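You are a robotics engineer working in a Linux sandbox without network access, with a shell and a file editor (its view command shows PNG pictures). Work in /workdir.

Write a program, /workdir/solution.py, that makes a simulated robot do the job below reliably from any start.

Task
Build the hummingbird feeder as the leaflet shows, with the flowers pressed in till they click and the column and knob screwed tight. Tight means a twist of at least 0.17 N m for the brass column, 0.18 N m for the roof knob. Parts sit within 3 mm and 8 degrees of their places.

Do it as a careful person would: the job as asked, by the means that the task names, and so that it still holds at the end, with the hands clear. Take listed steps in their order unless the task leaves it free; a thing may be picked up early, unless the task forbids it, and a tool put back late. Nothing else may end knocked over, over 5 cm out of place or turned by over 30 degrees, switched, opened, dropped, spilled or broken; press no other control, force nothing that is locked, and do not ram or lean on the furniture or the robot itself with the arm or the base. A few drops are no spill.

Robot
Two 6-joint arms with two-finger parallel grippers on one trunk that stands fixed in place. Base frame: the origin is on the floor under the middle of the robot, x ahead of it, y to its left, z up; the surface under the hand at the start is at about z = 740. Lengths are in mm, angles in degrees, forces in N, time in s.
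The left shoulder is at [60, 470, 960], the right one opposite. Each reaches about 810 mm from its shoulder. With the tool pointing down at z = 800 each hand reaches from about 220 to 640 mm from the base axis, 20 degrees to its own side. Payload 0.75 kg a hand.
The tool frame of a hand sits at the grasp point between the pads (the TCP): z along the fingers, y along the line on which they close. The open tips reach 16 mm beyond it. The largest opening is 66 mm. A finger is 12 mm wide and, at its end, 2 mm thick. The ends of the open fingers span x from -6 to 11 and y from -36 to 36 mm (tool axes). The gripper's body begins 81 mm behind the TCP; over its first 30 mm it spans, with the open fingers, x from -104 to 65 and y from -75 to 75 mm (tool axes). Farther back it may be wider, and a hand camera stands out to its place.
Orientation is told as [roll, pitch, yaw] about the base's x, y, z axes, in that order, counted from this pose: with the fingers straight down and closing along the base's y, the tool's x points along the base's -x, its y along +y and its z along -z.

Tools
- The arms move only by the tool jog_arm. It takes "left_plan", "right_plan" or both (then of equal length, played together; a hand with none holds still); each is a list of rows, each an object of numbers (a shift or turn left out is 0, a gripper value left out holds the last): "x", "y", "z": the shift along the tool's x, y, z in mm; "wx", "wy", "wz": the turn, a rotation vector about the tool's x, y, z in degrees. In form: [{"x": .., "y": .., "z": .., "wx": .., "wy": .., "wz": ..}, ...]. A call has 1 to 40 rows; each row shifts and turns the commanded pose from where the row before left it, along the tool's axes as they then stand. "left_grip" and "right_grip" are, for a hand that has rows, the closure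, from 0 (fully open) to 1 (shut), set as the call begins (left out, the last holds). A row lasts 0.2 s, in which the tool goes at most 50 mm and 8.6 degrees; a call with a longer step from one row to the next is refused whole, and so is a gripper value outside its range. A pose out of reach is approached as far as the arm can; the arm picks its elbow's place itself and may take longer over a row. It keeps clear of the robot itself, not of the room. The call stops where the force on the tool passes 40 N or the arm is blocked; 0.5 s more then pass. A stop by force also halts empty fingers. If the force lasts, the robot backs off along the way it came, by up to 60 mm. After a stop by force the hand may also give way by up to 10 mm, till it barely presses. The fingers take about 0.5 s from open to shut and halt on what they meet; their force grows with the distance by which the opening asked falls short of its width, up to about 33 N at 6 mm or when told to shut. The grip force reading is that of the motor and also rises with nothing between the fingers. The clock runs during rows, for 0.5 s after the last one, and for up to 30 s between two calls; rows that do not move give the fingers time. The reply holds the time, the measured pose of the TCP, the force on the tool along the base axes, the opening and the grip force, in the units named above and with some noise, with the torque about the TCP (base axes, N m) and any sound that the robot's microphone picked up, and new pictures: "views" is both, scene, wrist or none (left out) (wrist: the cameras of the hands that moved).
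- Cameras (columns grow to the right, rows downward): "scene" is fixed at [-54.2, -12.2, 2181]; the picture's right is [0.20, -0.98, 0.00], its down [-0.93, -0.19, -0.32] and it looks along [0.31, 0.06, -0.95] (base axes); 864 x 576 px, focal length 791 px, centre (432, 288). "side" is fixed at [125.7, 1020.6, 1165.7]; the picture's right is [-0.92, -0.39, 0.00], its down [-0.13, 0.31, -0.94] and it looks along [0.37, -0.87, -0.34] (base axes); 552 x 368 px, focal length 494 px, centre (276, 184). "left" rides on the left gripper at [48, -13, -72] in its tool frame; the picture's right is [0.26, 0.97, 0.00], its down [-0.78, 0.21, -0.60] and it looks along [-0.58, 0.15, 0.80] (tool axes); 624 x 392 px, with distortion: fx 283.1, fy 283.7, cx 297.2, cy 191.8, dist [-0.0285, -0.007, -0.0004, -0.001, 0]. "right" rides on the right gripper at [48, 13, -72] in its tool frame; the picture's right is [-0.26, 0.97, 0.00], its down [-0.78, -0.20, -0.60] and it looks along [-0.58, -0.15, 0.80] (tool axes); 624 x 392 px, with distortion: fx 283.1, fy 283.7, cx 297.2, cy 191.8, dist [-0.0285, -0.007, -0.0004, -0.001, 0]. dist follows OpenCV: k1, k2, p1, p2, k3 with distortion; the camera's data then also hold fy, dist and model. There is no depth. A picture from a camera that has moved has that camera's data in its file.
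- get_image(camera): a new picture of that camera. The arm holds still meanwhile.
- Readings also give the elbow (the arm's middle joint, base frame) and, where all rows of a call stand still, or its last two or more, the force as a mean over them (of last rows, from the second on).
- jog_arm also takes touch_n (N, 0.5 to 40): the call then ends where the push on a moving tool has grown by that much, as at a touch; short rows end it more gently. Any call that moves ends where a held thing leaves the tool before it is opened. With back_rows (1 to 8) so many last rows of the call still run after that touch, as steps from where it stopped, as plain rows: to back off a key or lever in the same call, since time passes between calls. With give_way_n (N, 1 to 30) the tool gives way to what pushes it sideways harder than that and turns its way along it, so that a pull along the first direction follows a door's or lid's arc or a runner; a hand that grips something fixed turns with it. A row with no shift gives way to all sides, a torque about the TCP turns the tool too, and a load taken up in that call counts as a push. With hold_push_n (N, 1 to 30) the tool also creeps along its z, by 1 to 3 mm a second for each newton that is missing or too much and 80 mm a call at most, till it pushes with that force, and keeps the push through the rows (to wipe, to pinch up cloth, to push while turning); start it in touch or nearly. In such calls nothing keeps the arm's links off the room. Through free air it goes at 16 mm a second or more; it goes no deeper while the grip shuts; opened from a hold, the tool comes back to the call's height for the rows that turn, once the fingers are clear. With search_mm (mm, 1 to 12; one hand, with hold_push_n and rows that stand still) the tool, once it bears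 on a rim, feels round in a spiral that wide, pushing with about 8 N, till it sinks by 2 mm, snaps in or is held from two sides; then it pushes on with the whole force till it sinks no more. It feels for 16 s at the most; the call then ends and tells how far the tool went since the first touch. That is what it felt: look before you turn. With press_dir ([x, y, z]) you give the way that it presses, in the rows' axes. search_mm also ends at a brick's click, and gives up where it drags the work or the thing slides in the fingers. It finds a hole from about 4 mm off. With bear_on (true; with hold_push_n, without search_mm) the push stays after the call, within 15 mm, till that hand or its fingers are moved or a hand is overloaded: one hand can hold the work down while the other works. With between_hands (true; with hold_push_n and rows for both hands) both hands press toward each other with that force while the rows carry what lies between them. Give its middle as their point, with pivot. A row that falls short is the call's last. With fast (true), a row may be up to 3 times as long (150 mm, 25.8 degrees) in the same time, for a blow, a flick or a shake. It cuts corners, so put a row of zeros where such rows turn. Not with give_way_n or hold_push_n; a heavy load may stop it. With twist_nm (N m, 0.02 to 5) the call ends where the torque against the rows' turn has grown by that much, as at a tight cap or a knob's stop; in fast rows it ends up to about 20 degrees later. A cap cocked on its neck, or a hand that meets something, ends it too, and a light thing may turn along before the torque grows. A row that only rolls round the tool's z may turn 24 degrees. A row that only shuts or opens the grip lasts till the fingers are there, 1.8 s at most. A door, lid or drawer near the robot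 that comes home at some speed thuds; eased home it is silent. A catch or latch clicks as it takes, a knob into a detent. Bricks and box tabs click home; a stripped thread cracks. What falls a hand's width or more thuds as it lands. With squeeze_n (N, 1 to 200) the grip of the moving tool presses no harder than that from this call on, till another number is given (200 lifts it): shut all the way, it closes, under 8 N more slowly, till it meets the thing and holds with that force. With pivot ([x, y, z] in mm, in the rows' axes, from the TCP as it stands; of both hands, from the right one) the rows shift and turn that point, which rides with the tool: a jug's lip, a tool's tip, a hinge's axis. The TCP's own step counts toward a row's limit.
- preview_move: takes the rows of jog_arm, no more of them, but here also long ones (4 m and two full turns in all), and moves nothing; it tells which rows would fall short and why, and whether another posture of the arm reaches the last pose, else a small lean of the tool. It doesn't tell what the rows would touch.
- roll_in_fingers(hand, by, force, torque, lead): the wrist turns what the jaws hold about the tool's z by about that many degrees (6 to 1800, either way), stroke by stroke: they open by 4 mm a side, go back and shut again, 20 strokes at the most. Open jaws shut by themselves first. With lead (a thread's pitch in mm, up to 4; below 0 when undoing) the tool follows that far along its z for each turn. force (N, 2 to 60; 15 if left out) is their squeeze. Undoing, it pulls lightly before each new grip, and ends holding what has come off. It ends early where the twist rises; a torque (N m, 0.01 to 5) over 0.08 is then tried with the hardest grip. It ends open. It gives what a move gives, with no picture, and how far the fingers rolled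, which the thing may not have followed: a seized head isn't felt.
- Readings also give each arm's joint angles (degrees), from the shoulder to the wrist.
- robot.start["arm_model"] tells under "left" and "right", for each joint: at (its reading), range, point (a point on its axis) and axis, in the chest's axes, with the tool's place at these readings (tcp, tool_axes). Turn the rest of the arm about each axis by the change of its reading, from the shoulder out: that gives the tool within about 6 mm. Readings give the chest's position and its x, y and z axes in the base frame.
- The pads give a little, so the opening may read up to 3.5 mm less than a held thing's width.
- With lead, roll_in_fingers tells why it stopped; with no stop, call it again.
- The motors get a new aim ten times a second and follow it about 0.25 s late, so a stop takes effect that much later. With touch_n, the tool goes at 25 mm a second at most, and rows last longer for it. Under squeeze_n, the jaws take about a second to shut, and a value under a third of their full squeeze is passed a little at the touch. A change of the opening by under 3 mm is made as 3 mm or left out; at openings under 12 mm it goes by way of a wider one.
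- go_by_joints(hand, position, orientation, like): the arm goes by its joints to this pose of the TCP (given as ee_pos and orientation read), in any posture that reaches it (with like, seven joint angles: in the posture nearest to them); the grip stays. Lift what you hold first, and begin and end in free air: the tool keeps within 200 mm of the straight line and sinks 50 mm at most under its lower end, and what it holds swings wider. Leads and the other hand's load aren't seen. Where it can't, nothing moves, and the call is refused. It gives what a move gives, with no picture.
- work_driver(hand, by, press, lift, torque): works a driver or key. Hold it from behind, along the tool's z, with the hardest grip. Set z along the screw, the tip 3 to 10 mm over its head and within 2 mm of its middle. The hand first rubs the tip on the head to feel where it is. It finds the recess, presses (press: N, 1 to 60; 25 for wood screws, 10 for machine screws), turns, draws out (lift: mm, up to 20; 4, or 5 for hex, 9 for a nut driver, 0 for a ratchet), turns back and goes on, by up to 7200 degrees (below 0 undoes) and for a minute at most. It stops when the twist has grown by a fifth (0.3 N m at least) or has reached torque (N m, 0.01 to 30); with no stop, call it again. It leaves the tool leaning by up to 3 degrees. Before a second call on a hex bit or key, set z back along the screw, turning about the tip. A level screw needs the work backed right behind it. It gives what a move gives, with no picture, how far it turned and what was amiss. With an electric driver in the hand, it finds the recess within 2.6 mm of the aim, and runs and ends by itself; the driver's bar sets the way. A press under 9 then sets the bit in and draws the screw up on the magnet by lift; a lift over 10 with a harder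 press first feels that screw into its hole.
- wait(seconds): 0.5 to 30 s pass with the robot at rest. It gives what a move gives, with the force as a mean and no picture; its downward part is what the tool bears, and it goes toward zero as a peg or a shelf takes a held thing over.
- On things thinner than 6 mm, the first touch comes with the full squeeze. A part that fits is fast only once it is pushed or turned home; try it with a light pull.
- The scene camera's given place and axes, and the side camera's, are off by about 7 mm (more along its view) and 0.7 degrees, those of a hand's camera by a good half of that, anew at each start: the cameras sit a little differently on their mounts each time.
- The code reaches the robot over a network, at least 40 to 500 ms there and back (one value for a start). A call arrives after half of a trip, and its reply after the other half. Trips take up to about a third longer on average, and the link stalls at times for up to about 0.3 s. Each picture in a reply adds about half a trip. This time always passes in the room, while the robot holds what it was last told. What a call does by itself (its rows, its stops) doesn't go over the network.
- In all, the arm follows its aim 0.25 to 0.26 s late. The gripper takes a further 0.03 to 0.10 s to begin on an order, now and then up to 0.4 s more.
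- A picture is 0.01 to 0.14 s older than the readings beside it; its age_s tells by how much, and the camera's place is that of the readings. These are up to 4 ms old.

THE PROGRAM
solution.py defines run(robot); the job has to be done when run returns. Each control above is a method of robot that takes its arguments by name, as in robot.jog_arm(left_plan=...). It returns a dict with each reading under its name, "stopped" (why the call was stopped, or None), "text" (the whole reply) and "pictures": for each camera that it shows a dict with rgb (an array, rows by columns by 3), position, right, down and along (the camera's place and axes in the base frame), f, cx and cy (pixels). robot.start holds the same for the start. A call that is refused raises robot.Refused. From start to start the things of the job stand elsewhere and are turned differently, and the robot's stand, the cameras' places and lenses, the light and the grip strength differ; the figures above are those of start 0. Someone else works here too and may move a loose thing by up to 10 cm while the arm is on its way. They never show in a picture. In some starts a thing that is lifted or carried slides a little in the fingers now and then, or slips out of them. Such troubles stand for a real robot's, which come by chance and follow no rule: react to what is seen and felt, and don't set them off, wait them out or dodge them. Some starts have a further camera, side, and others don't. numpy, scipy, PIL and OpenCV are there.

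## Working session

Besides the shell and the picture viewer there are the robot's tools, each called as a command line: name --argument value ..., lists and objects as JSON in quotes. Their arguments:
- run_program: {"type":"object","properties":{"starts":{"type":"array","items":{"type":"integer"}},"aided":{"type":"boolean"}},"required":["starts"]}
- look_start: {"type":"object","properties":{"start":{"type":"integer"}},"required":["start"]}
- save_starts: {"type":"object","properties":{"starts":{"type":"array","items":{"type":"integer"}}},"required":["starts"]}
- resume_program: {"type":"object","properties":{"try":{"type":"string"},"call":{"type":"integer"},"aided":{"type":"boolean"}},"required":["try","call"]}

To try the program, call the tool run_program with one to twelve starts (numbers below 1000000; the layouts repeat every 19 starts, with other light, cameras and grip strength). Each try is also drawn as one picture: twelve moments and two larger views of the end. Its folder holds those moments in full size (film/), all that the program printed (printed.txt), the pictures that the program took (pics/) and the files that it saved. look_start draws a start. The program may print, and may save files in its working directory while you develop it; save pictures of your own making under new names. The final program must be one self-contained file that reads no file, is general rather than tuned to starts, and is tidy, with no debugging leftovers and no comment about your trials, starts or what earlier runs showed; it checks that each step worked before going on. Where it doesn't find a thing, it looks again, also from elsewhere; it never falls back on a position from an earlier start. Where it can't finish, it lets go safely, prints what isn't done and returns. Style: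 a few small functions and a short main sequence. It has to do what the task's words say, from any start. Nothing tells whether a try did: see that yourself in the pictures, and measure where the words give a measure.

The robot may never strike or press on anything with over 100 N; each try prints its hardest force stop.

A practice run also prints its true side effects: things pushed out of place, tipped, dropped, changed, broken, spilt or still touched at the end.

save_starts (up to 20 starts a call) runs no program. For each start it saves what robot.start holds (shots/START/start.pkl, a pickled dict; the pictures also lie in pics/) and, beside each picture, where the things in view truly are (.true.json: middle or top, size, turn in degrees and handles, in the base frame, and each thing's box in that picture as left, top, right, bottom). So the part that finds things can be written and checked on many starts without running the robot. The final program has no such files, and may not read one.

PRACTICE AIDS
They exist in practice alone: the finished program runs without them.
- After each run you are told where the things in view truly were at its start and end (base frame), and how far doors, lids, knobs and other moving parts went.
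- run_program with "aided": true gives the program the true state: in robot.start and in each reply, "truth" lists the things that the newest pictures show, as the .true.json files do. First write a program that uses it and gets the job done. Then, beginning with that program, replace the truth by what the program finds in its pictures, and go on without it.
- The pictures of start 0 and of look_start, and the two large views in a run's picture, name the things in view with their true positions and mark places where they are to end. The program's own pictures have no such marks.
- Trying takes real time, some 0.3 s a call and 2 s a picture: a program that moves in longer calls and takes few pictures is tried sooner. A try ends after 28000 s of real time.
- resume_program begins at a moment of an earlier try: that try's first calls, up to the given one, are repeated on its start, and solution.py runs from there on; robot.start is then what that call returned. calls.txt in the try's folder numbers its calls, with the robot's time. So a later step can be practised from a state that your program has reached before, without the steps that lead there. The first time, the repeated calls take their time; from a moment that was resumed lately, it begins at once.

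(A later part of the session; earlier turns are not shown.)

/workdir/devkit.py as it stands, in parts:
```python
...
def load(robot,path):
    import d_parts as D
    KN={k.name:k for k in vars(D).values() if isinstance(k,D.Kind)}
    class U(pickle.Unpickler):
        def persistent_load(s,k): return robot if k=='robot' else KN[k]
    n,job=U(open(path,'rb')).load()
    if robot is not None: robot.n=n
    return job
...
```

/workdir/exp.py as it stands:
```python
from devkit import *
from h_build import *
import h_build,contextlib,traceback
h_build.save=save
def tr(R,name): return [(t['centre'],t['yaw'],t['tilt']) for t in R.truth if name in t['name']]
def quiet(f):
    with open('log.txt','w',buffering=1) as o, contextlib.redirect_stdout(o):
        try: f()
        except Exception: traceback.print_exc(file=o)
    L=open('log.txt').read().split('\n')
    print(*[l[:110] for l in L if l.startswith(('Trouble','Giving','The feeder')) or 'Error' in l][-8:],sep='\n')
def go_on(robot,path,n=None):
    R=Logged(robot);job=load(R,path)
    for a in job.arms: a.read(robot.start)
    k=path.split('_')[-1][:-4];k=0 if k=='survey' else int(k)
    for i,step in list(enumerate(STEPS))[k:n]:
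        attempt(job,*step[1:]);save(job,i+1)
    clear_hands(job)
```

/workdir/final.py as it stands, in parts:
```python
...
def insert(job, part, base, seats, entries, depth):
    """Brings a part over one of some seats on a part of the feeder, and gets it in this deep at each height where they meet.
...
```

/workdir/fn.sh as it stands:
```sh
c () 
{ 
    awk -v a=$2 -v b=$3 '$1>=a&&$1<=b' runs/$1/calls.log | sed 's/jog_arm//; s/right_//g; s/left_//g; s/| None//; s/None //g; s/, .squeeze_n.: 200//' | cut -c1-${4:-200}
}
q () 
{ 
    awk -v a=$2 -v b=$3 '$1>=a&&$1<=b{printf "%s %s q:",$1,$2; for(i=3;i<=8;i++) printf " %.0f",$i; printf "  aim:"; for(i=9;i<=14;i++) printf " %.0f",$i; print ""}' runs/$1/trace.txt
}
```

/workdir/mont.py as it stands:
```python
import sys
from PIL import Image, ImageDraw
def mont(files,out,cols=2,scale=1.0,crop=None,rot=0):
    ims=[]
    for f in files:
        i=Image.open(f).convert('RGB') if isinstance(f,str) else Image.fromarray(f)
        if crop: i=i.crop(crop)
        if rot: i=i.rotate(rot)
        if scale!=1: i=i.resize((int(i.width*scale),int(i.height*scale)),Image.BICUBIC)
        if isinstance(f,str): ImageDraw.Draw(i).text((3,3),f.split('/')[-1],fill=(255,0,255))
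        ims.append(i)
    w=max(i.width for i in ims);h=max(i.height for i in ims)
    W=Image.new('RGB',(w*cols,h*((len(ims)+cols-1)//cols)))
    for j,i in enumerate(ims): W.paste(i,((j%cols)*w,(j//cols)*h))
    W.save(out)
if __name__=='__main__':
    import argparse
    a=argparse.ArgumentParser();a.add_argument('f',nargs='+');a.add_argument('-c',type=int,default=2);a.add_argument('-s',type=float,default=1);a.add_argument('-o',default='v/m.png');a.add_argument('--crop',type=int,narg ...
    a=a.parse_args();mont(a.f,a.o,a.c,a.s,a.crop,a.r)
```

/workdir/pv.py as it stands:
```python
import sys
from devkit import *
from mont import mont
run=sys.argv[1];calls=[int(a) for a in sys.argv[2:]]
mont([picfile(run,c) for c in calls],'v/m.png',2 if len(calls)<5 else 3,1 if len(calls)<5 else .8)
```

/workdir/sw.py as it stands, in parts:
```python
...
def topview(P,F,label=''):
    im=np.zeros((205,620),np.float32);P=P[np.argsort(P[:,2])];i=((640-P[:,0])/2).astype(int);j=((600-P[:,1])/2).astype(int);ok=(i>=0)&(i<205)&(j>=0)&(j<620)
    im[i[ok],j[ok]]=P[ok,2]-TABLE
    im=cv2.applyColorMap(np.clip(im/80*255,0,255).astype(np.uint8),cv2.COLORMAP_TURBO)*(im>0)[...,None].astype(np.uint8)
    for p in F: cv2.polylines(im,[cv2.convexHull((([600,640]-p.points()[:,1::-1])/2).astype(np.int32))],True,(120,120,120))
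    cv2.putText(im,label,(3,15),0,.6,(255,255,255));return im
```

run_program --starts '[6,8,9,10,11,12,13,15,17,18,19,33]' --aided true

```text
start 6: the program ran to its end; ended at 2726 s after 1389 calls; force stops 0; side effects: none; picture: runs/044_start6/film.png
truly, at the start (base frame, mm): feeder foot middle [489.0, 13.0, 824.0], turned -95.0 degrees; ant moat middle [361.0, 149.0, 757.0], turned -160.0 degrees; bamboo spacer middle [305.0, 253.0, 757.0], turned 72.0 degrees; perch ring middle [473.0, 331.0, 750.0], turned -91.0 degrees; nectar basin middle [504.0, 161.0, 754.0], turned -92.0 degrees; feeder cover middle [495.0, -150.0, 750.0], turned -90.0 degrees; feeder roof middle [498.0, -317.0, 757.0], turned -90.0 degrees; feeder flower middle [300.0, -444.0, 753.0], turned -31.0 degrees; feeder flower middle [379.0, 19.0, 753.0], turned 26.0 degrees; feeder flower middle [297.0, -1.0, 753.0], turned 113.0 degrees; feeder flower middle [294.0, -104.0, 753.0], turned 155.0 degrees; brass column middle [388.0, -88.0, 751.0], turned -5.0 degrees; roof knob middle [301.0, -225.0, 755.0], turned -31.0 degrees; crab trap leaflet middle [681.0, -207.0, 873.0], turned 90.0 degrees; shaft cap middle [385.0, -491.0, 758.0], turned -90.0 degrees
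truly, at the end (base frame, mm): feeder foot middle [336.0, 34.0, 824.0], turned 125.0 degrees; ant moat middle [336.0, 34.0, 775.0], turned 34.0 degrees; bamboo spacer middle [337.0, 34.0, 809.0], turned 83.0 degrees; perch ring middle [336.0, 34.0, 836.0], turned -150.0 degrees; nectar basin middle [336.0, 34.0, 860.0], turned -60.0 degrees; feeder cover middle [336.0, 34.0, 884.0], turned -62.0 degrees; feeder roof middle [336.0, 34.0, 949.0], turned -20.0 degrees; feeder flower middle [356.0, -4.0, 880.0], turned -117.0 degrees; feeder flower middle [298.0, 14.0, 880.0], turned 90.0 degrees; feeder flower middle [316.0, 72.0, 880.0], turned 21.0 degrees; feeder flower middle [374.0, 54.0, 880.0], turned 88.0 degrees; brass column middle [336.0, 34.0, 936.0], turned 130.0 degrees; roof knob middle [336.0, 34.0, 981.0], turned -172.0 degrees; shaft cap middle [385.0, -491.0, 758.0], turned -90.0 degrees; steel thumb nut middle [385.0, -561.0, 757.0], turned -90.0 degrees; little crank middle [450.0, -579.0, 781.0], turned -90.0 degrees
Trouble: the basin does not go in
The feeder is built.

start 8: the program ran to its end; ended at 2211 s after 1148 calls; force stops 0; side effects: none; picture: runs/044_start8/film.png
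truly, at the start (base frame, mm): feeder foot middle [511.0, 51.0, 824.0], turned -100.0 degrees; ant moat middle [349.0, 163.0, 757.0], turned -89.0 degrees; bamboo spacer middle [381.0, 247.0, 757.0], turned -44.0 degrees; perch ring middle [427.0, 459.0, 750.0], turned 10.0 degrees; nectar basin middle [500.0, 211.0, 754.0], turned -85.0 degrees; feeder cover middle [537.0, -106.0, 750.0], turned -95.0 degrees; feeder roof middle [544.0, -275.0, 757.0], turned -89.0 degrees; feeder flower middle [362.0, -111.0, 753.0], turned -173.0 degrees; feeder flower middle [346.0, -415.0, 753.0], turned -80.0 degrees; feeder flower middle [336.0, -246.0, 753.0], turned -26.0 degrees; feeder flower middle [360.0, 61.0, 753.0], turned -103.0 degrees; brass column middle [350.0, -313.0, 751.0], turned -156.0 degrees; roof knob middle [440.0, -278.0, 763.0], turned -178.0 degrees; shaft cap middle [435.0, -441.0, 758.0], turned -90.0 degrees
truly, at the end (base frame, mm): feeder foot middle [367.0, 57.0, 824.0], turned 120.0 degrees; ant moat middle [367.0, 56.0, 775.0], turned -61.0 degrees; bamboo spacer middle [366.0, 56.0, 809.0], turned -56.0 degrees; perch ring middle [367.0, 56.0, 836.0], turned -64.0 degrees; nectar basin middle [367.0, 57.0, 860.0], turned -154.0 degrees; feeder cover middle [367.0, 57.0, 884.0], turned -66.0 degrees; feeder roof middle [367.0, 57.0, 949.0], turned -12.0 degrees; feeder flower middle [406.0, 74.0, 880.0], turned 86.0 degrees; feeder flower middle [385.0, 17.0, 880.0], turned -121.0 degrees; feeder flower middle [328.0, 39.0, 880.0], turned 54.0 degrees; feeder flower middle [350.0, 96.0, 880.0], turned -68.0 degrees; brass column middle [367.0, 57.0, 936.0], turned 146.0 degrees; roof knob middle [367.0, 57.0, 981.0], turned 8.0 degrees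; shaft cap middle [435.0, -441.0, 758.0], turned -90.0 degrees; steel thumb nut middle [435.0, -511.0, 757.0], turned -90.0 degrees; little crank middle [500.0, -529.0, 781.0], turned -90.0 degrees
Trouble: the flower is not where it was
Trouble: the feeder is not where it was
Trouble: the right hand was stopped: stopped in row 1 (right hand): the held thing left the tool; the commande
The feeder is built.

start 9: the program ran to its end; ended at 1574 s after 909 calls; force stops 0; side effects: none; picture: runs/044_start9/film.png
truly, at the start (base frame, mm): feeder foot middle [469.0, -82.0, 824.0], turned -93.0 degrees; ant moat middle [304.0, 55.0, 757.0], turned 13.0 degrees; bamboo spacer middle [290.0, -222.0, 757.0], turned -133.0 degrees; perch ring middle [486.0, 227.0, 750.0], turned -91.0 degrees; nectar basin middle [482.0, 69.0, 754.0], turned -87.0 degrees; feeder cover middle [481.0, -240.0, 750.0], turned -1.0 degrees; feeder roof middle [485.0, -416.0, 757.0], turned -95.0 degrees; feeder flower middle [294.0, -127.0, 753.0], turned -47.0 degrees; feeder flower middle [288.0, -335.0, 753.0], turned 20.0 degrees; feeder flower middle [289.0, -401.0, 753.0], turned 166.0 degrees; feeder flower middle [356.0, -104.0, 753.0], turned -172.0 degrees; brass column middle [332.0, -508.0, 751.0], turned -2.0 degrees; roof knob middle [325.0, -52.0, 755.0], turned -179.0 degrees; crab trap leaflet middle [681.0, -307.0, 873.0], turned 90.0 degrees; hummingbird feeder leaflet middle [679.0, 117.0, 873.0], turned -90.0 degrees; shaft cap middle [385.0, -591.0, 758.0], turned -90.0 degrees
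truly, at the end (base frame, mm): feeder foot middle [382.0, -66.0, 824.0], turned -51.0 degrees; ant moat middle [382.0, -65.0, 775.0], turned 129.0 degrees; bamboo spacer middle [382.0, -67.0, 809.0], turned 171.0 degrees; perch ring middle [382.0, -67.0, 836.0], turned -55.0 degrees; nectar basin middle [382.0, -66.0, 860.0], turned -56.0 degrees; feeder cover middle [382.0, -66.0, 884.0], turned 35.0 degrees; feeder roof middle [382.0, -66.0, 949.0], turned -107.0 degrees; feeder flower middle [358.0, -31.0, 880.0], turned -29.0 degrees; feeder flower middle [347.0, -91.0, 880.0], turned 51.0 degrees; feeder flower middle [407.0, -102.0, 880.0], turned 113.0 degrees; feeder flower middle [417.0, -42.0, 880.0], turned -130.0 degrees; brass column middle [382.0, -66.0, 936.0], turned -9.0 degrees; roof knob middle [382.0, -66.0, 981.0], turned -78.0 degrees; shaft cap middle [385.0, -591.0, 758.0], turned -90.0 degrees; steering oar middle [570.0, 566.0, 782.0], turned -90.0 degrees; steel thumb nut middle [385.0, -661.0, 757.0], turned -90.0 degrees
Trouble: the roof is not where it was
The feeder is built.

start 10: the program ran to its end; ended at 1934 s after 1257 calls; force stops 0; side effects: none; picture: runs/044_start10/film.png
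truly, at the start (base frame, mm): feeder foot middle [382.0, 4.0, 824.0], turned -169.0 degrees; ant moat middle [377.0, 153.0, 757.0], turned 57.0 degrees; bamboo spacer middle [366.0, 248.0, 757.0], turned -138.0 degrees; perch ring middle [501.0, 331.0, 750.0], turned -90.0 degrees; nectar basin middle [542.0, 103.0, 754.0], turned -77.0 degrees; feeder cover middle [525.0, -156.0, 750.0], turned -86.0 degrees; feeder roof middle [549.0, -314.0, 757.0], turned -91.0 degrees; feeder flower middle [388.0, -342.0, 753.0], turned -167.0 degrees; feeder flower middle [559.0, -42.0, 753.0], turned -85.0 degrees; feeder flower middle [340.0, -306.0, 753.0], turned 6.0 degrees; feeder flower middle [343.0, -221.0, 753.0], turned -94.0 degrees; brass column middle [404.0, -403.0, 751.0], turned 161.0 degrees; roof knob middle [359.0, -142.0, 755.0], turned 77.0 degrees; shaft cap middle [435.0, -491.0, 758.0], turned -90.0 degrees; hummingbird feeder leaflet middle [729.0, 217.0, 873.0], turned -90.0 degrees; steel thumb nut middle [435.0, -561.0, 757.0], turned -90.0 degrees
truly, at the end (base frame, mm): feeder foot middle [388.0, 82.0, 824.0], turned 132.0 degrees; ant moat middle [389.0, 82.0, 775.0], turned 41.0 degrees; bamboo spacer middle [387.0, 81.0, 809.0], turned -85.0 degrees; perch ring middle [388.0, 82.0, 836.0], turned -143.0 degrees; nectar basin middle [388.0, 82.0, 860.0], turned -143.0 degrees; feeder cover middle [388.0, 82.0, 884.0], turned -143.0 degrees; feeder roof middle [388.0, 82.0, 949.0], turned 23.0 degrees; feeder flower middle [353.0, 56.0, 880.0], turned -24.0 degrees; feeder flower middle [414.0, 47.0, 880.0], turned -17.0 degrees; feeder flower middle [362.0, 116.0, 880.0], turned 91.0 degrees; feeder flower middle [422.0, 108.0, 880.0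], turned 9.0 degrees; brass column middle [388.0, 82.0, 936.0], turned 153.0 degrees; roof knob middle [388.0, 82.0, 981.0], turned 94.0 degrees; shaft cap middle [435.0, -491.0, 758.0], turned -90.0 degrees; steel thumb nut middle [435.0, -561.0, 757.0], turned -90.0 degrees; little crank middle [500.0, -579.0, 781.0], turned -90.0 degrees
Trouble: no free way for the left hand
The feeder is built.

start 11: the program ran to its end; ended at 1670 s after 972 calls; force stops 0; side effects: none; picture: runs/044_start11/film.png
truly, at the start (base frame, mm): feeder foot middle [478.0, -79.0, 824.0], turned -68.0 degrees; ant moat middle [330.0, 67.0, 757.0], turned -163.0 degrees; bamboo spacer middle [296.0, -264.0, 757.0], turned 80.0 degrees; perch ring middle [422.0, 325.0, 750.0], turned -36.0 degrees; nectar basin middle [474.0, 122.0, 754.0], turned 171.0 degrees; feeder cover middle [480.0, -240.0, 750.0], turned -89.0 degrees; feeder roof middle [496.0, -405.0, 757.0], turned -88.0 degrees; feeder flower middle [389.0, -472.0, 761.0], turned 139.0 degrees; feeder flower middle [345.0, -104.0, 753.0], turned 13.0 degrees; feeder flower middle [306.0, -162.0, 753.0], turned 38.0 degrees; feeder flower middle [303.0, -486.0, 753.0], turned 27.0 degrees; brass column middle [415.0, -518.0, 751.0], turned 73.0 degrees; roof knob middle [313.0, -322.0, 755.0], turned -179.0 degrees; hummingbird feeder leaflet middle [679.0, 117.0, 873.0], turned -90.0 degrees; shaft cap middle [385.0, -591.0, 758.0], turned -90.0 degrees; crab trap leaflet middle [681.0, -307.0, 873.0], turned 90.0 degrees
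truly, at the end (base frame, mm): feeder foot middle [399.0, -81.0, 824.0], turned 8.0 degrees; ant moat middle [399.0, -81.0, 775.0], turned 8.0 degrees; bamboo spacer middle [399.0, -80.0, 809.0], turned -92.0 degrees; perch ring middle [399.0, -81.0, 836.0], turned -177.0 degrees; nectar basin middle [399.0, -80.0, 860.0], turned -176.0 degrees; feeder cover middle [399.0, -81.0, 884.0], turned -88.0 degrees; feeder roof middle [399.0, -81.0, 949.0], turned -140.0 degrees; feeder flower middle [356.0, -82.0, 880.0], turned 139.0 degrees; feeder flower middle [398.0, -38.0, 880.0], turned -2.0 degrees; feeder flower middle [442.0, -79.0, 880.0], turned 46.0 degrees; feeder flower middle [400.0, -124.0, 880.0], turned -51.0 degrees; brass column middle [399.0, -81.0, 936.0], turned 26.0 degrees; roof knob middle [399.0, -81.0, 981.0], turned 72.0 degrees; shaft cap middle [385.0, -591.0, 758.0], turned -90.0 degrees; steel thumb nut middle [385.0, -661.0, 757.0], turned -90.0 degrees; steering oar middle [570.0, 566.0, 782.0], turned -90.0 degrees
Trouble: the basin is not where it was
The feeder is built.

start 12: the program ran to its end; ended at 1945 s after 1029 calls; force stops 5, the hardest at 43 N; side effects: none; picture: runs/044_start12/film.png
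truly, at the start (base frame, mm): feeder foot middle [508.0, 54.0, 824.0], turned -107.0 degrees; ant moat middle [354.0, 95.0, 757.0], turned 73.0 degrees; bamboo spacer middle [376.0, 310.0, 757.0], turned 172.0 degrees; perch ring middle [528.0, 377.0, 750.0], turned -90.0 degrees; nectar basin middle [530.0, 215.0, 754.0], turned -86.0 degrees; feeder cover middle [529.0, -110.0, 750.0], turned 176.0 degrees; feeder roof middle [540.0, -277.0, 757.0], turned -102.0 degrees; feeder flower middle [388.0, -80.0, 753.0], turned 110.0 degrees; feeder flower middle [347.0, -269.0, 753.0], turned -124.0 degrees; feeder flower middle [336.0, -195.0, 753.0], turned 16.0 degrees; feeder flower middle [354.0, -379.0, 753.0], turned 64.0 degrees; brass column middle [347.0, -9.0, 751.0], turned 16.0 degrees; roof knob middle [369.0, -139.0, 755.0], turned -136.0 degrees; shaft cap middle [435.0, -441.0, 758.0], turned -90.0 degrees; crab trap leaflet middle [731.0, -157.0, 873.0], turned 90.0 degrees; steel thumb nut middle [435.0, -511.0, 757.0], turned -90.0 degrees
truly, at the end (base frame, mm): feeder foot middle [389.0, 85.0, 824.0], turned -43.0 degrees; ant moat middle [389.0, 85.0, 775.0], turned -134.0 degrees; bamboo spacer middle [389.0, 86.0, 809.0], turned 113.0 degrees; perch ring middle [389.0, 86.0, 836.0], turned -130.0 degrees; nectar basin middle [389.0, 86.0, 860.0], turned -43.0 degrees; feeder cover middle [389.0, 86.0, 884.0], turned 137.0 degrees; feeder roof middle [540.0, -277.0, 757.0], turned -102.0 degrees; feeder flower middle [420.0, 57.0, 880.0], turned -44.0 degrees; feeder flower middle [357.0, 115.0, 880.0], turned -81.0 degrees; feeder flower middle [418.0, 117.0, 880.0], turned 179.0 degrees; feeder flower middle [360.0, 54.0, 880.0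], turned -179.0 degrees; brass column middle [343.0, -20.0, 752.0], turned -96.0 degrees; roof knob middle [369.0, -139.0, 755.0], turned -136.0 degrees; shaft cap middle [435.0, -441.0, 758.0], turned -90.0 degrees; steel thumb nut middle [435.0, -511.0, 757.0], turned -90.0 degrees; little crank middle [500.0, -529.0, 781.0], turned -90.0 degrees
Trouble: the flower does not go in
Trouble: the column is not where it was
Trouble: the left hand was stopped: stopped in row 26 (left hand): the force on the tool passed its limit at 4
Trouble: the left hand was stopped: stopped in row 26 (left hand): the force on the tool passed its limit at 4
Trouble: the left hand was stopped: stopped in row 2 (left hand): the force on the tool passed its limit at 40
Trouble: the left hand was stopped: stopped in row 17 (left hand): the arm was blocked (hand on something outs
Trouble: the right hand was stopped: stopped in row 25 (right hand): the force on the tool passed its limit at
Giving up, as this step keeps going wrong. Not done: column, screwing the column, roof, knob, screwing the kno

start 13: the program ran to its end; ended at 4552 s after 3005 calls; force stops 3, the hardest at 43 N; side effects: none; picture: runs/044_start13/film.png
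truly, at the start (base frame, mm): feeder foot middle [445.0, 67.0, 824.0], turned -92.0 degrees; ant moat middle [354.0, 249.0, 757.0], turned -116.0 degrees; bamboo spacer middle [308.0, 32.0, 757.0], turned -57.0 degrees; perch ring middle [452.0, 437.0, 750.0], turned 105.0 degrees; nectar basin middle [485.0, 218.0, 754.0], turned -91.0 degrees; feeder cover middle [484.0, -91.0, 750.0], turned -94.0 degrees; feeder roof middle [485.0, -274.0, 757.0], turned 91.0 degrees; feeder flower middle [374.0, -29.0, 753.0], turned 94.0 degrees; feeder flower middle [293.0, 120.0, 753.0], turned -70.0 degrees; feeder flower middle [278.0, -217.0, 753.0], turned -177.0 degrees; feeder flower middle [280.0, -134.0, 753.0], turned 53.0 degrees; brass column middle [328.0, -99.0, 751.0], turned -91.0 degrees; roof knob middle [316.0, -414.0, 755.0], turned -74.0 degrees; shaft cap middle [385.0, -441.0, 758.0], turned -90.0 degrees; crab trap leaflet middle [681.0, -157.0, 873.0], turned 90.0 degrees; steel thumb nut middle [385.0, -511.0, 757.0], turned -90.0 degrees
truly, at the end (base frame, mm): feeder foot middle [361.0, 131.0, 824.0], turned 125.0 degrees; ant moat middle [360.0, 131.0, 775.0], turned -146.0 degrees; bamboo spacer middle [361.0, 131.0, 809.0], turned -112.0 degrees; perch ring middle [361.0, 130.0, 836.0], turned 31.0 degrees; nectar basin middle [361.0, 131.0, 860.0], turned 121.0 degrees; feeder cover middle [361.0, 131.0, 884.0], turned -148.0 degrees; feeder roof middle [361.0, 131.0, 949.0], turned -149.0 degrees; feeder flower middle [384.0, 95.0, 880.0], turned 107.0 degrees; feeder flower middle [397.0, 154.0, 880.0], turned 86.0 degrees; feeder flower middle [324.0, 108.0, 880.0], turned -31.0 degrees; feeder flower middle [338.0, 168.0, 880.0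], turned 107.0 degrees; brass column middle [361.0, 131.0, 936.0], turned -119.0 degrees; roof knob middle [361.0, 131.0, 981.0], turned -131.0 degrees; shaft cap middle [385.0, -441.0, 758.0], turned -90.0 degrees; steel thumb nut middle [385.0, -511.0, 757.0], turned -90.0 degrees; little crank middle [450.0, -529.0, 781.0], turned -90.0 degrees
Trouble: the basin does not go in
Trouble: the flower does not go in
Trouble: the flower does not go in
Trouble: the right hand was stopped: stopped in row 3 (right hand): the force on the tool passed its limit at 
Trouble: the right hand was stopped: stopped in row 3 (right hand): the force on the tool passed its limit at 
Trouble: something keeps the fingers from the column
Trouble: the right hand was stopped: stopped in row 1 (right hand): the force on the tool passed its limit at 
The feeder is built.

start 15: the program ran to its end; ended at 1933 s after 926 calls; force stops 0; side effects: none; picture: runs/044_start15/film.png
truly, at the start (base frame, mm): feeder foot middle [520.0, -48.0, 824.0], turned -89.0 degrees; ant moat middle [342.0, 122.0, 757.0], turned 55.0 degrees; bamboo spacer middle [382.0, 16.0, 757.0], turned 23.0 degrees; perch ring middle [471.0, 301.0, 750.0], turned -180.0 degrees; nectar basin middle [506.0, 128.0, 754.0], turned -156.0 degrees; feeder cover middle [538.0, -206.0, 750.0], turned -96.0 degrees; feeder roof middle [516.0, -386.0, 757.0], turned 123.0 degrees; feeder flower middle [423.0, -46.0, 753.0], turned 134.0 degrees; feeder flower middle [349.0, -57.0, 753.0], turned 116.0 degrees; feeder flower middle [352.0, -197.0, 753.0], turned -132.0 degrees; feeder flower middle [426.0, -120.0, 753.0], turned 108.0 degrees; brass column middle [370.0, -273.0, 751.0],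 turned 178.0 degrees; roof knob middle [340.0, -350.0, 755.0], turned -107.0 degrees; shaft cap middle [435.0, -541.0, 758.0], turned -90.0 degrees; hummingbird feeder leaflet middle [729.0, 167.0, 873.0], turned -90.0 degrees; steel thumb nut middle [435.0, -611.0, 757.0], turned -90.0 degrees
truly, at the end (base frame, mm): feeder foot middle [393.0, -71.0, 824.0], turned 35.0 degrees; ant moat middle [392.0, -70.0, 775.0], turned 125.0 degrees; bamboo spacer middle [392.0, -70.0, 809.0], turned -64.0 degrees; perch ring middle [393.0, -71.0, 836.0], turned -152.0 degrees; nectar basin middle [393.0, -71.0, 860.0], turned 121.0 degrees; feeder cover middle [393.0, -71.0, 884.0], turned -147.0 degrees; feeder roof middle [393.0, -71.0, 949.0], turned 89.0 degrees; feeder flower middle [369.0, -35.0, 880.0], turned 120.0 degrees; feeder flower middle [429.0, -47.0, 880.0], turned 48.0 degrees; feeder flower middle [416.0, -107.0, 880.0], turned 34.0 degrees; feeder flower middle [357.0, -94.0, 880.0], turned 7.0 degrees; brass column middle [393.0, -71.0, 936.0], turned 60.0 degrees; roof knob middle [393.0, -71.0, 981.0], turned 168.0 degrees; shaft cap middle [435.0, -541.0, 758.0], turned -90.0 degrees; steel thumb nut middle [435.0, -611.0, 757.0], turned -90.0 degrees; little crank middle [500.0, -629.0, 781.0], turned -90.0 degrees
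Trouble: no free way for the left hand
The feeder is built.

start 17: the program ran to its end; ended at 581 s after 235 calls; force stops 0; side effects: none; picture: runs/044_start17/film.png
truly, at the start (base frame, mm): feeder foot middle [516.0, -93.0, 824.0], turned -94.0 degrees; ant moat middle [363.0, 138.0, 757.0], turned -20.0 degrees; bamboo spacer middle [386.0, -1.0, 757.0], turned -64.0 degrees; perch ring middle [503.0, 316.0, 750.0], turned 169.0 degrees; nectar basin middle [504.0, 106.0, 754.0], turned -82.0 degrees; feeder cover middle [546.0, -244.0, 750.0], turned -84.0 degrees; feeder roof middle [539.0, -417.0, 757.0], turned -90.0 degrees; feeder flower middle [343.0, -342.0, 753.0], turned -79.0 degrees; feeder flower middle [345.0, -535.0, 753.0], turned -20.0 degrees; feeder flower middle [309.0, -402.0, 753.0], turned 99.0 degrees; feeder flower middle [416.0, -403.0, 761.0], turned -52.0 degrees; brass column middle [440.0, -455.0, 759.0], turned 0.0 degrees; roof knob middle [351.0, -75.0, 755.0], turned 138.0 degrees; shaft cap middle [435.0, -591.0, 758.0], turned -90.0 degrees; crab trap leaflet middle [731.0, -307.0, 873.0], turned 90.0 degrees; steel thumb nut middle [435.0, -661.0, 757.0], turned -90.0 degrees
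truly, at the end (base frame, mm): feeder foot middle [464.0, -150.0, 828.0], turned -152.0 degrees; ant moat middle [363.0, 138.0, 757.0], turned -20.0 degrees; bamboo spacer middle [386.0, -1.0, 757.0], turned -64.0 degrees; perch ring middle [503.0, 316.0, 750.0], turned 169.0 degrees; nectar basin middle [504.0, 106.0, 754.0], turned -82.0 degrees; feeder cover middle [572.0, -289.0, 750.0], turned -78.0 degrees; feeder roof middle [539.0, -417.0, 757.0], turned -90.0 degrees; feeder flower middle [343.0, -342.0, 753.0], turned -79.0 degrees; feeder flower middle [345.0, -535.0, 753.0], turned -20.0 degrees; feeder flower middle [309.0, -402.0, 753.0], turned 99.0 degrees; feeder flower middle [416.0, -403.0, 761.0], turned -52.0 degrees; brass column middle [440.0, -455.0, 759.0], turned 0.0 degrees; roof knob middle [350.0, -272.0, 755.0], turned 112.0 degrees; shaft cap middle [435.0, -591.0, 758.0], turned -90.0 degrees; steel thumb nut middle [435.0, -661.0, 757.0], turned -90.0 degrees; steering oar middle [620.0, 566.0, 782.0], turned -90.0 degrees
Trouble: the feeder is not where it was
Trouble: the feeder is not where it was
Trouble: the cover is not where it was
Trouble: the feeder is not where it was
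Trouble: the feeder is not where it was
Trouble: the cover is nowhere to be seen
Giving up, as this step keeps going wrong. Not done: foot, ant moat, spacer, perch ring, basin, cover, flower,

start 18: the program ran to its end; ended at 1621 s after 984 calls; force stops 0; side effects: none; picture: runs/044_start18/film.png
truly, at the start (base frame, mm): feeder foot middle [481.0, -4.0, 824.0], turned -95.0 degrees; ant moat middle [320.0, 222.0, 757.0], turned -49.0 degrees; bamboo spacer middle [336.0, 55.0, 757.0], turned 56.0 degrees; perch ring middle [469.0, 404.0, 750.0], turned -78.0 degrees; nectar basin middle [480.0, 200.0, 754.0], turned -64.0 degrees; feeder cover middle [503.0, -151.0, 750.0], turned -87.0 degrees; feeder roof middle [501.0, -339.0, 757.0], turned -89.0 degrees; feeder flower middle [320.0, -313.0, 753.0], turned -122.0 degrees; feeder flower middle [311.0, -387.0, 753.0], turned -71.0 degrees; feeder flower middle [291.0, -106.0, 753.0], turned -160.0 degrees; feeder flower middle [343.0, -51.0, 753.0], turned -35.0 degrees; brass column middle [276.0, -233.0, 751.0], turned -34.0 degrees; roof knob middle [284.0, -51.0, 755.0], turned -170.0 degrees; hummingbird feeder leaflet middle [679.0, 217.0, 873.0], turned -90.0 degrees
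truly, at the end (base frame, mm): feeder foot middle [353.0, 97.0, 824.0], turned -138.0 degrees; ant moat middle [353.0, 97.0, 775.0], turned -46.0 degrees; bamboo spacer middle [352.0, 98.0, 809.0], turned 35.0 degrees; perch ring middle [353.0, 97.0, 836.0], turned -140.0 degrees; nectar basin middle [354.0, 97.0, 860.0], turned -141.0 degrees; feeder cover middle [353.0, 97.0, 884.0], turned -141.0 degrees; feeder roof middle [353.0, 97.0, 949.0], turned -130.0 degrees; feeder flower middle [326.0, 130.0, 880.0], turned -27.0 degrees; feeder flower middle [320.0, 70.0, 880.0], turned 24.0 degrees; feeder flower middle [387.0, 124.0, 880.0], turned -83.0 degrees; feeder flower middle [380.0, 63.0, 880.0], turned -77.0 degrees; brass column middle [353.0, 97.0, 936.0], turned -141.0 degrees; roof knob middle [353.0, 97.0, 981.0], turned 161.0 degrees; shaft cap middle [385.0, -491.0, 758.0], turned -90.0 degrees; steel thumb nut middle [385.0, -561.0, 757.0], turned -90.0 degrees; little crank middle [450.0, -579.0, 781.0], turned -90.0 degrees
Trouble: the flower is not in the fingers
The feeder is built.

start 19: the program ran to its end; ended at 1471 s after 914 calls; force stops 0; side effects: none; picture: runs/044_start19/film.png
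truly, at the start (base frame, mm): feeder foot middle [535.0, 43.0, 824.0], turned -90.0 degrees; ant moat middle [390.0, 308.0, 757.0], turned -125.0 degrees; bamboo spacer middle [503.0, 305.0, 757.0], turned 70.0 degrees; perch ring middle [500.0, 472.0, 750.0], turned 92.0 degrees; nectar basin middle [546.0, 194.0, 754.0], turned -86.0 degrees; feeder cover middle [549.0, -109.0, 750.0], turned -86.0 degrees; feeder roof middle [538.0, -267.0, 757.0], turned -90.0 degrees; feeder flower middle [363.0, -202.0, 753.0], turned 90.0 degrees; feeder flower middle [428.0, 136.0, 753.0], turned 38.0 degrees; feeder flower middle [327.0, -88.0, 753.0], turned -63.0 degrees; feeder flower middle [404.0, 34.0, 753.0], turned -102.0 degrees; brass column middle [346.0, -154.0, 751.0], turned -180.0 degrees; roof knob middle [436.0, -325.0, 763.0], turned 165.0 degrees; shaft cap middle [435.0, -441.0, 758.0], turned -90.0 degrees; crab trap leaflet middle [731.0, -157.0, 873.0], turned 90.0 degrees; steel thumb nut middle [435.0, -511.0, 757.0], turned -90.0 degrees
truly, at the end (base frame, mm): feeder foot middle [373.0, 73.0, 824.0], turned 107.0 degrees; ant moat middle [373.0, 73.0, 775.0], turned -162.0 degrees; bamboo spacer middle [372.0, 73.0, 809.0], turned 38.0 degrees; perch ring middle [373.0, 73.0, 836.0], turned 11.0 degrees; nectar basin middle [373.0, 73.0, 860.0], turned -169.0 degrees; feeder cover middle [373.0, 74.0, 884.0], turned -77.0 degrees; feeder roof middle [373.0, 73.0, 949.0], turned -7.0 degrees; feeder flower middle [331.0, 64.0, 880.0], turned -17.0 degrees; feeder flower middle [382.0, 32.0, 880.0], turned 118.0 degrees; feeder flower middle [415.0, 83.0, 880.0], turned -171.0 degrees; feeder flower middle [363.0, 115.0, 880.0], turned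 -75.0 degrees; brass column middle [373.0, 73.0, 936.0], turned 145.0 degrees; roof knob middle [373.0, 73.0, 981.0], turned 180.0 degrees; shaft cap middle [435.0, -441.0, 758.0], turned -90.0 degrees; steel thumb nut middle [435.0, -511.0, 757.0], turned -90.0 degrees; little crank middle [500.0, -529.0, 781.0], turned -90.0 degrees
Trouble: the cover does not sit at its place
The feeder is built.

start 33: the program ran to its end; ended at 1503 s after 922 calls; force stops 1, the hardest at 40 N; side effects: none; picture: runs/044_start33/film.png
truly, at the start (base frame, mm): feeder foot middle [463.0, 15.0, 824.0], turned -84.0 degrees; ant moat middle [301.0, 249.0, 757.0], turned -141.0 degrees; bamboo spacer middle [302.0, 86.0, 757.0], turned 85.0 degrees; perch ring middle [462.0, 322.0, 750.0], turned -97.0 degrees; nectar basin middle [500.0, 159.0, 754.0], turned -90.0 degrees; feeder cover middle [495.0, -159.0, 750.0], turned -100.0 degrees; feeder roof middle [488.0, -317.0, 757.0], turned -90.0 degrees; feeder flower middle [388.0, 133.0, 753.0], turned 148.0 degrees; feeder flower middle [308.0, -2.0, 753.0], turned -108.0 degrees; feeder flower middle [357.0, -40.0, 753.0], turned 173.0 degrees; feeder flower middle [301.0, -74.0, 753.0], turned -50.0 degrees; brass column middle [383.0, -437.0, 757.0], turned 90.0 degrees; roof knob middle [296.0, -382.0, 755.0], turned -106.0 degrees; crab trap leaflet middle [681.0, -207.0, 873.0], turned 90.0 degrees; shaft cap middle [385.0, -491.0, 758.0], turned -90.0 degrees; hummingbird feeder leaflet middle [679.0, 217.0, 873.0], turned -90.0 degrees
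truly, at the end (base frame, mm): feeder foot middle [424.0, 100.0, 824.0], turned 37.0 degrees; ant moat middle [424.0, 100.0, 775.0], turned 36.0 degrees; bamboo spacer middle [423.0, 99.0, 809.0], turned 31.0 degrees; perch ring middle [424.0, 100.0, 836.0], turned -146.0 degrees; nectar basin middle [424.0, 100.0, 860.0], turned 33.0 degrees; feeder cover middle [424.0, 99.0, 884.0], turned -147.0 degrees; feeder roof middle [424.0, 100.0, 949.0], turned 28.0 degrees; feeder flower middle [448.0, 63.0, 880.0], turned 137.0 degrees; feeder flower middle [460.0, 123.0, 880.0], turned 19.0 degrees; feeder flower middle [400.0, 135.0, 880.0], turned 66.0 degrees; feeder flower middle [388.0, 76.0, 880.0], turned -85.0 degrees; brass column middle [424.0, 100.0, 936.0], turned -14.0 degrees; roof knob middle [424.0, 100.0, 981.0], turned 49.0 degrees; shaft cap middle [385.0, -491.0, 758.0], turned -90.0 degrees; steel thumb nut middle [385.0, -561.0, 757.0], turned -90.0 degrees; little crank middle [450.0, -579.0, 781.0], turned -90.0 degrees
Trouble: the left hand was stopped: stopped in row 5 (left hand): the force on the tool passed its limit at 40
The feeder is built.
```

```bash
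cd /workdir; cut -c1-200 runs/044_start17/log.txt | head -70
```

```text
calibration 2772 1138 517 0.109
== checkpoint survey call 38 t 106
  site [516.47 -90.41] -> [ 377.34 -110.  ] [661. 480.] 61.0 room 75.0
  plan knob right tilt 0 final [ 352. -270.  740.] cost 0 here 0
  seen [ 0.47  0.52  0.78  0.08  0.03 -0.25] 0.75 0.68
  gripped 25.8 [-0.43  0.06 -1.24]
  hold [ 0.08  0.08 -0.37  0.19 -0.38  0.02] 0.77 25.8
  set down [-0.02  0.18  1.73  0.02 -0.06  0.01] [-4.5, -3.5, 14.8]
  plan foot right tilt 30 final [ 377. -110.  740.] cost 5 here 0
  track [-0.25 -0.17  0.1   0.06  0.15 -1.1 ] other hold  top [-0.   0.   0.1 -1.7] [0.71]
  gripped 12.0 [0.28 0.68 0.8 ]
   drag [-133.9  -16.9   -0.3    0.1   -1.6  -38.3] [-5.9, -6.8, -8.9] 11.8
   drag [-127.6  -10.9   -3.     0.4    0.2  -31.3] [15.0, 8.0, -1.0] 12.0
   drag [-107.4   -8.8   -9.     0.5    1.1  -24.5] [13.3, 6.8, 0.8] 12.0
   drag [-85.1 -12.  -13.1   0.    2.  -19.7] [14.8, 7.3, 4.3] 12.2
   drag [-61.2 -12.2 -13.1  -0.5   2.7 -14.3] [11.4, 8.3, 7.1] 13.0
   drag [-38.2 -11.3  -9.   -1.1   3.2  -8.3] [10.7, 9.5, 5.0] 15.0
   drag [-17.2  -5.6  -3.8  -1.3   3.4  -3.7] [14.0, 12.3, 3.9] 17.2
   drag [-2.6 -1.1 -2.  -1.1  3.4 -0.8] [12.9, 11.6, 3.9] 17.6
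  track [ 0.36 -0.8  -0.29 -0.08 -0.03 -0.37] other [ 1.22 -0.12  0.39] hold  top [-0.  -0.  -0.2 -0.6] [0.21]
Trouble: the feeder is not where it was
TROUBLE at call 86
  found feeder [ 466.87 -148.56  740.04] 38.0 0.43
  track [-1.45  0.8   1.27 -0.19 -0.01  0.07] other [-0.86 -1.67 -0.09] hold  top [0.  0.  0.9 0.1] [0.45]
  site [ 461.21 -154.05] -> [ 357.34 -115.  ] [656. 463.] 28.0 room 46.0
  plan foot right tilt 30 final [ 357. -115.  740.] cost 6 here 1
  track [-0.48  0.24 -0.05  0.06  0.03 -0.1 ] other hold  top [ 0.   0.  -0.  -0.2] [0.29]
Trouble: the feeder is not where it was
TROUBLE at call 100
  found feeder [ 464.66 -155.17  739.94] 39.0 0.4
  track [ 1.1  -0.14 -0.76 -0.17  0.17  0.88] other [-0.07 -0.01 -0.04] hold  top [-0.  -0.  -0.5  1.4] [0.42]
  site [ 465.07 -156.01] -> [ 357.34 -110.  ] [652. 467.] 52.0 room 46.0
  plan cover right tilt 25 final [532. -30. 740.] cost 9 here 4
  seen [ 4.77 -3.68  0.15  0.23 -0.05  1.99] 0.13 0.5
Trouble: the cover is not where it was
TROUBLE at call 114
  found feeder [ 569.95 -285.57  739.99] 40.0 0.39
  track [ 0.99  0.08 -0.4   0.14  0.15  0.96] other [ 0.05 -0.02 -0.59] hold  top [-0.  -0.  -0.3  1.5] [0.4]
Trouble: the feeder is not where it was
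TROUBLE at call 126
  found feeder [ 478.08 -151.06  740.  ] 7.0 0.36
  track [ 0.08  0.14 -0.07 -0.05 -0.03  0.1 ] other hold  top [-0.  -0.  -0.1  0.2] [0.34]
Trouble: the feeder is not where it was
TROUBLE at call 134
  found feeder [ 570.81 -284.42  740.  ] -16.0 0.42
  track [ 0.47 -1.22 -0.23  0.07  0.15 -0.22] other [-0.08  0.28 -0.45] hold  top [-0.   0.  -0.2 -0.3] [0.42]
  as expected? 0.13 [ 551.79 -235.63  742.33]
  table [(np.float64(0.08), array([ 462., -146.,  749.])), (np.float64(0.08), array([ 434., -481.,  750.])), (np.float64(0.06), array([ 584., -601.,  750.])), (np.float64(0.08), array([ 459., -151.,  
  found []
  as expected? 0.13 [ 556.02 -235.38  740.57]
  table [(np.float64(0.08), array([ 466., -151.,  749.])), (np.float64(0.16), array([505., 106., 753.])), (np.float64(0.08), array([ 344., -291.,  750.])), (np.float64(0.06), array([ 349., -284.,  761
  found []
  as expected? 0.13 [ 554.9  -236.94  742.28]
  table [(np.float64(0.18), array([504., 107., 755.])), (np.float64(0.08), array([ 466., -149.,  749.])), (np.float64(0.07), array([ 350., -291.,  750.])), (np.float64(0.09), array([ 462., -149.,  753
  found []
Trouble: the cover is nowhere to be seen
TROUBLE at call 228
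Giving up, as this step keeps going wrong. Not done: foot, ant moat, spacer, perch ring, basin, cover, flower, flower, flower, flower, column, screwing the column, roof, knob, screwing the knob
```

```bash
cd /workdir; . ./fn.sh; c 044_start17 58 86 220 | cut -c1-210; python pv.py 044_start17 $(grep get_image runs/044_start17/calls.log | awk '$1>55&&$1<101{printf "%s ",$1}')
```

```text
58 160.2  {'plan': 4} | [349.9, -278.5, 791.1] [-1.6, 2.7, 3.2] [-2.0, -0.8, -4.1] [0.08, -0.17, -0.02] 36.8 0.0  
59 161.1  {'plan': 1, 'grip': 0.0} | [350.7, -277.8, 792.9] [-1.4, 2.5, 3.2] [1.1, 0.9, -3.9] [-0.06, 0.03, 0.04] 66.0 0.0  
60 165.5  {'plan': 18, 'grip': 0.0} | [481.5, -95.2, 935.1] [-3.7, -29.4, 1.0] [-0.7, -2.6, -0.7] [-0.06, 0.13, -0.07] 66.0 0.0  
61 165.5 get_image {'camera': 'right'}  | taken
62 167.1  {'plan': 2, 'grip': 0.6818181818181819} | [504.4, -94.6, 902.6] [-3.2, -29.5, -2.3] [-5.9, -6.0, -0.5] [-0.09, 0.09, -0.09] 20.6 0.1  
63 167.8  {'plan': 1} | [505.4, -95.1, 902.4] [-3.2, -29.5, -2.4] [-5.7, -5.4, 0.0] [0.05, 0.02, -0.04] 20.6 0.1  
64 168.8  {'plan': 2} | [510.8, -96.0, 892.5] [-3.5, -29.3, -2.4] [-6.0, -7.0, 0.5] [-0.08, 0.13, -0.09] 20.6 0.0  
65 170.0  {'plan': 3} | [518.3, -96.5, 880.9] [-3.1, -29.6, -2.3] [-6.8, -6.0, 1.5] [-0.11, 0.09, -0.07] 20.6 0.0  
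66 170.8  {'plan': 1} | [518.2, -96.5, 881.0] [-3.1, -29.6, -2.3] [-5.6, -6.7, 0.3] [0.13, -0.05, 0.03] 20.6 0.0  
67 171.6  {'plan': 1} | [518.0, -96.8, 881.1] [-3.3, -29.5, -2.3] [-5.3, -5.4, -0.6] [0.16, -0.06, 0.04] 20.6 0.0  
68 172.5  {'plan': 1, 'grip': 1.0} | [518.0, -96.7, 881.1] [-3.7, -29.5, -1.6] [-5.8, -6.3, 0.2] [0.15, -0.11, 0.3] 12.0 33.0  
69 173.3  {'plan': 1} | [517.9, -97.0, 881.2] [-4.0, -29.4, -1.4] [-4.3, -8.3, -3.1] [0.28, -0.31, 0.32] 12.0 33.4  
70 174.1  {'plan': 1} | [517.5, -97.8, 881.2] [-4.0, -29.1, -1.8] [-3.5, -5.9, -5.4] [0.25, -0.3, 0.13] 12.0 33.1  
71 174.8  {'plan': 1} | [516.1, -98.5, 881.1] [-4.1, -28.6, -2.4] [-6.6, -8.2, -5.9] [0.33, -0.25, 0.11] 12.0 33.2  
72 175.6  {'plan': 1} | [515.4, -98.9, 881.3] [-4.2, -28.3, -2.6] [-5.9, -6.8, -8.9] [0.33, -0.25, 0.02] 11.8 32.6  
73 177.6  {'plan': 7} | [504.8, -105.4, 884.4] [-3.8, -30.3, -9.8] [15.0, 8.0, -1.0] [0.19, -0.34, -0.02] 12.0 32.9  
74 179.5  {'plan': 7} | [482.5, -107.6, 890.8] [-3.3, -31.4, -16.8] [13.3, 6.8, 0.8] [0.44, -0.42, -0.02] 12.0 33.0  
75 181.5  {'plan': 7} | [458.5, -105.5, 895.1] [-2.2, -32.1, -22.2] [14.8, 7.3, 4.3] [0.42, -0.49, 0.16] 12.2 33.0  
76 183.5  {'plan': 7} | [433.1, -106.5, 895.4] [-1.0, -32.5, -28.2] [11.4, 8.3, 7.1] [0.38, -0.49, 0.2] 13.0 33.0  
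77 185.5  {'plan': 7} | [409.1, -108.3, 891.5] [0.1, -32.6, -34.7] [10.7, 9.5, 5.0] [0.77, -0.88, 0.29] 15.0 33.2  
78 187.4  {'plan': 7} | [387.5, -113.8, 886.5] [0.6, -32.7, -39.6] [14.0, 12.3, 3.9] [0.82, -1.17, 0.48] 17.2 33.1  
79 188.8  {'plan': 4} | [372.8, -117.6, 884.9] [0.6, -32.8, -42.4] [12.9, 11.6, 3.9] [0.77, -1.12, 0.57] 17.6 33.0  
80 190.2  {'plan': 4} | [378.8, -120.8, 891.7] [-1.0, -32.2, -42.5] [0.4, -7.2, -2.8] [0.52, -0.42, 0.15] 15.0 33.1  
81 191.2  {'plan': 1, 'grip': 0.6060606060606061} | [375.3, -119.5, 890.6] [-1.8, -31.6, -41.8] [-1.7, -3.7, 0.2] [0.02, -0.07, 0.06] 26.0 0.0  
82 192.3  {'plan': 3} | [353.8, -103.5, 921.9] [-3.8, -31.6, -39.9] [-0.2, -0.4, -3.9] [0.12, -0.07, 0.06] 26.0 0.0  
83 193.3  {'plan': 1, 'grip': 0.0} | [353.3, -103.1, 923.9] [-3.8, -31.5, -40.2] [-1.0, -1.6, -4.0] [0.14, -0.09, 0.11] 66.0 0.1  
84 193.3 get_image {'camera': 'right'}  | taken
85 198.1  {'plan': 20} | [256.8, 95.3, 1048.9] [-0.3, -41.7, -60.8] [0.8, -1.4, 2.0] [0.14, 0.05, 0.06] 66.0 0.0  
86 198.1 get_image {'camera': 'left'}  | taken
```

View /workdir/v/m.png

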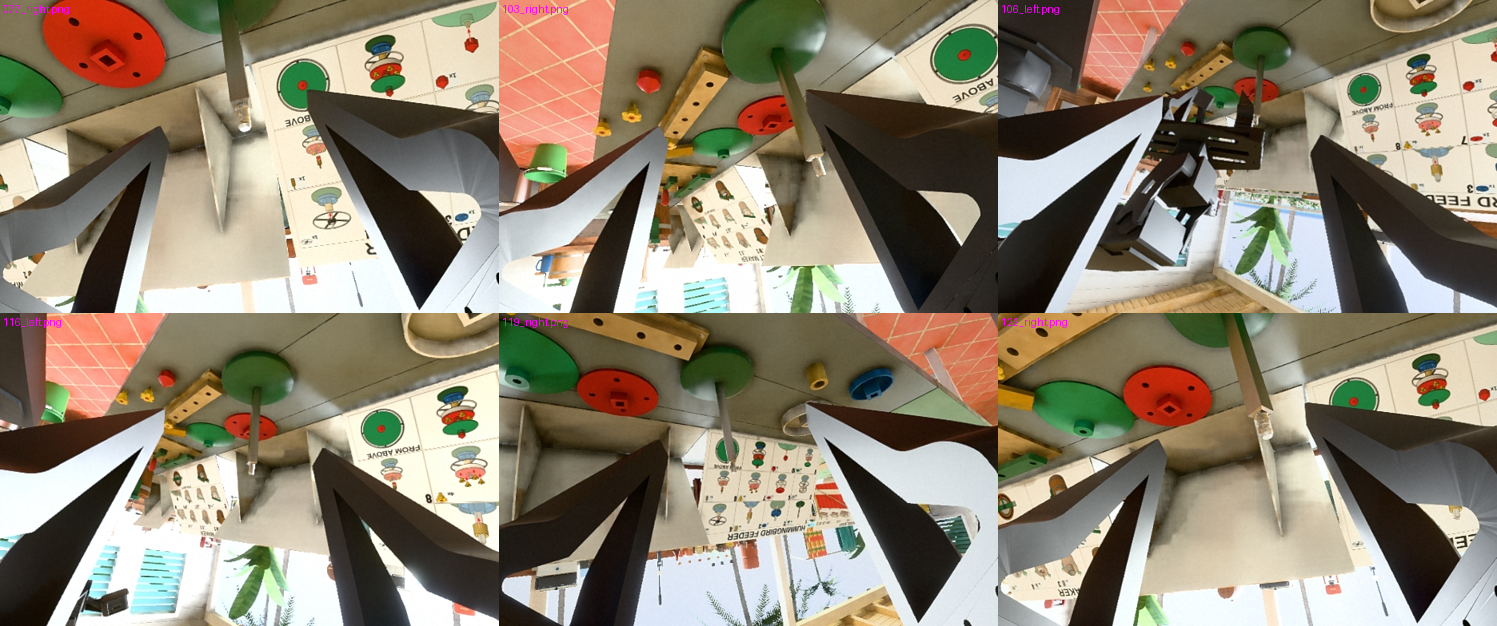

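```bash
cd /workdir; ls runs/044_start17/film; python - <<'EOF'
import cv2,glob,numpy as np
fs=sorted(glob.glob('runs/044_start17/film/*.png'))
ims=[cv2.imread(f) for f in fs];print([i.shape for i in ims])
EOF
cat runs/044_start17/printed.txt | head; python - <<'EOF'
import sys;sys.path.insert(0,'/workdir')
from sw import *
job=load(None,'runs/044_start17/state_survey.pkl')
im=cv2.resize(topview(job.clutter,job.loose+job.built),None,fx=2,fy=2,interpolation=0)
cv2.circle(im,(600+110,640-377),60,(0,255,0))
cv2.imwrite('v/t.png',im)
EOF
```

```text
00_0s.png
01_32s.png
02_56s.png
03_85s.png
04_141s.png
05_178s.png
06_209s.png
07_271s.png
08_318s.png
09_409s.png
10_485s.png
11_581s.png
[(400, 640, 3), (400, 640, 3), (400, 640, 3), (400, 640, 3), (400, 640, 3), (400, 640, 3), (400, 640, 3), (400, 640, 3), (400, 640, 3), (400, 640, 3), (400, 640, 3), (400, 640, 3)]
Trouble: the feeder is not where it was
Trouble: the feeder is not where it was
Trouble: the cover is not where it was
Trouble: the feeder is not where it was
Trouble: the feeder is not where it was
Trouble: the cover is nowhere to be seen
Giving up, as this step keeps going wrong. Not done: foot, ant moat, spacer, perch ring, basin, cover, flower,
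```

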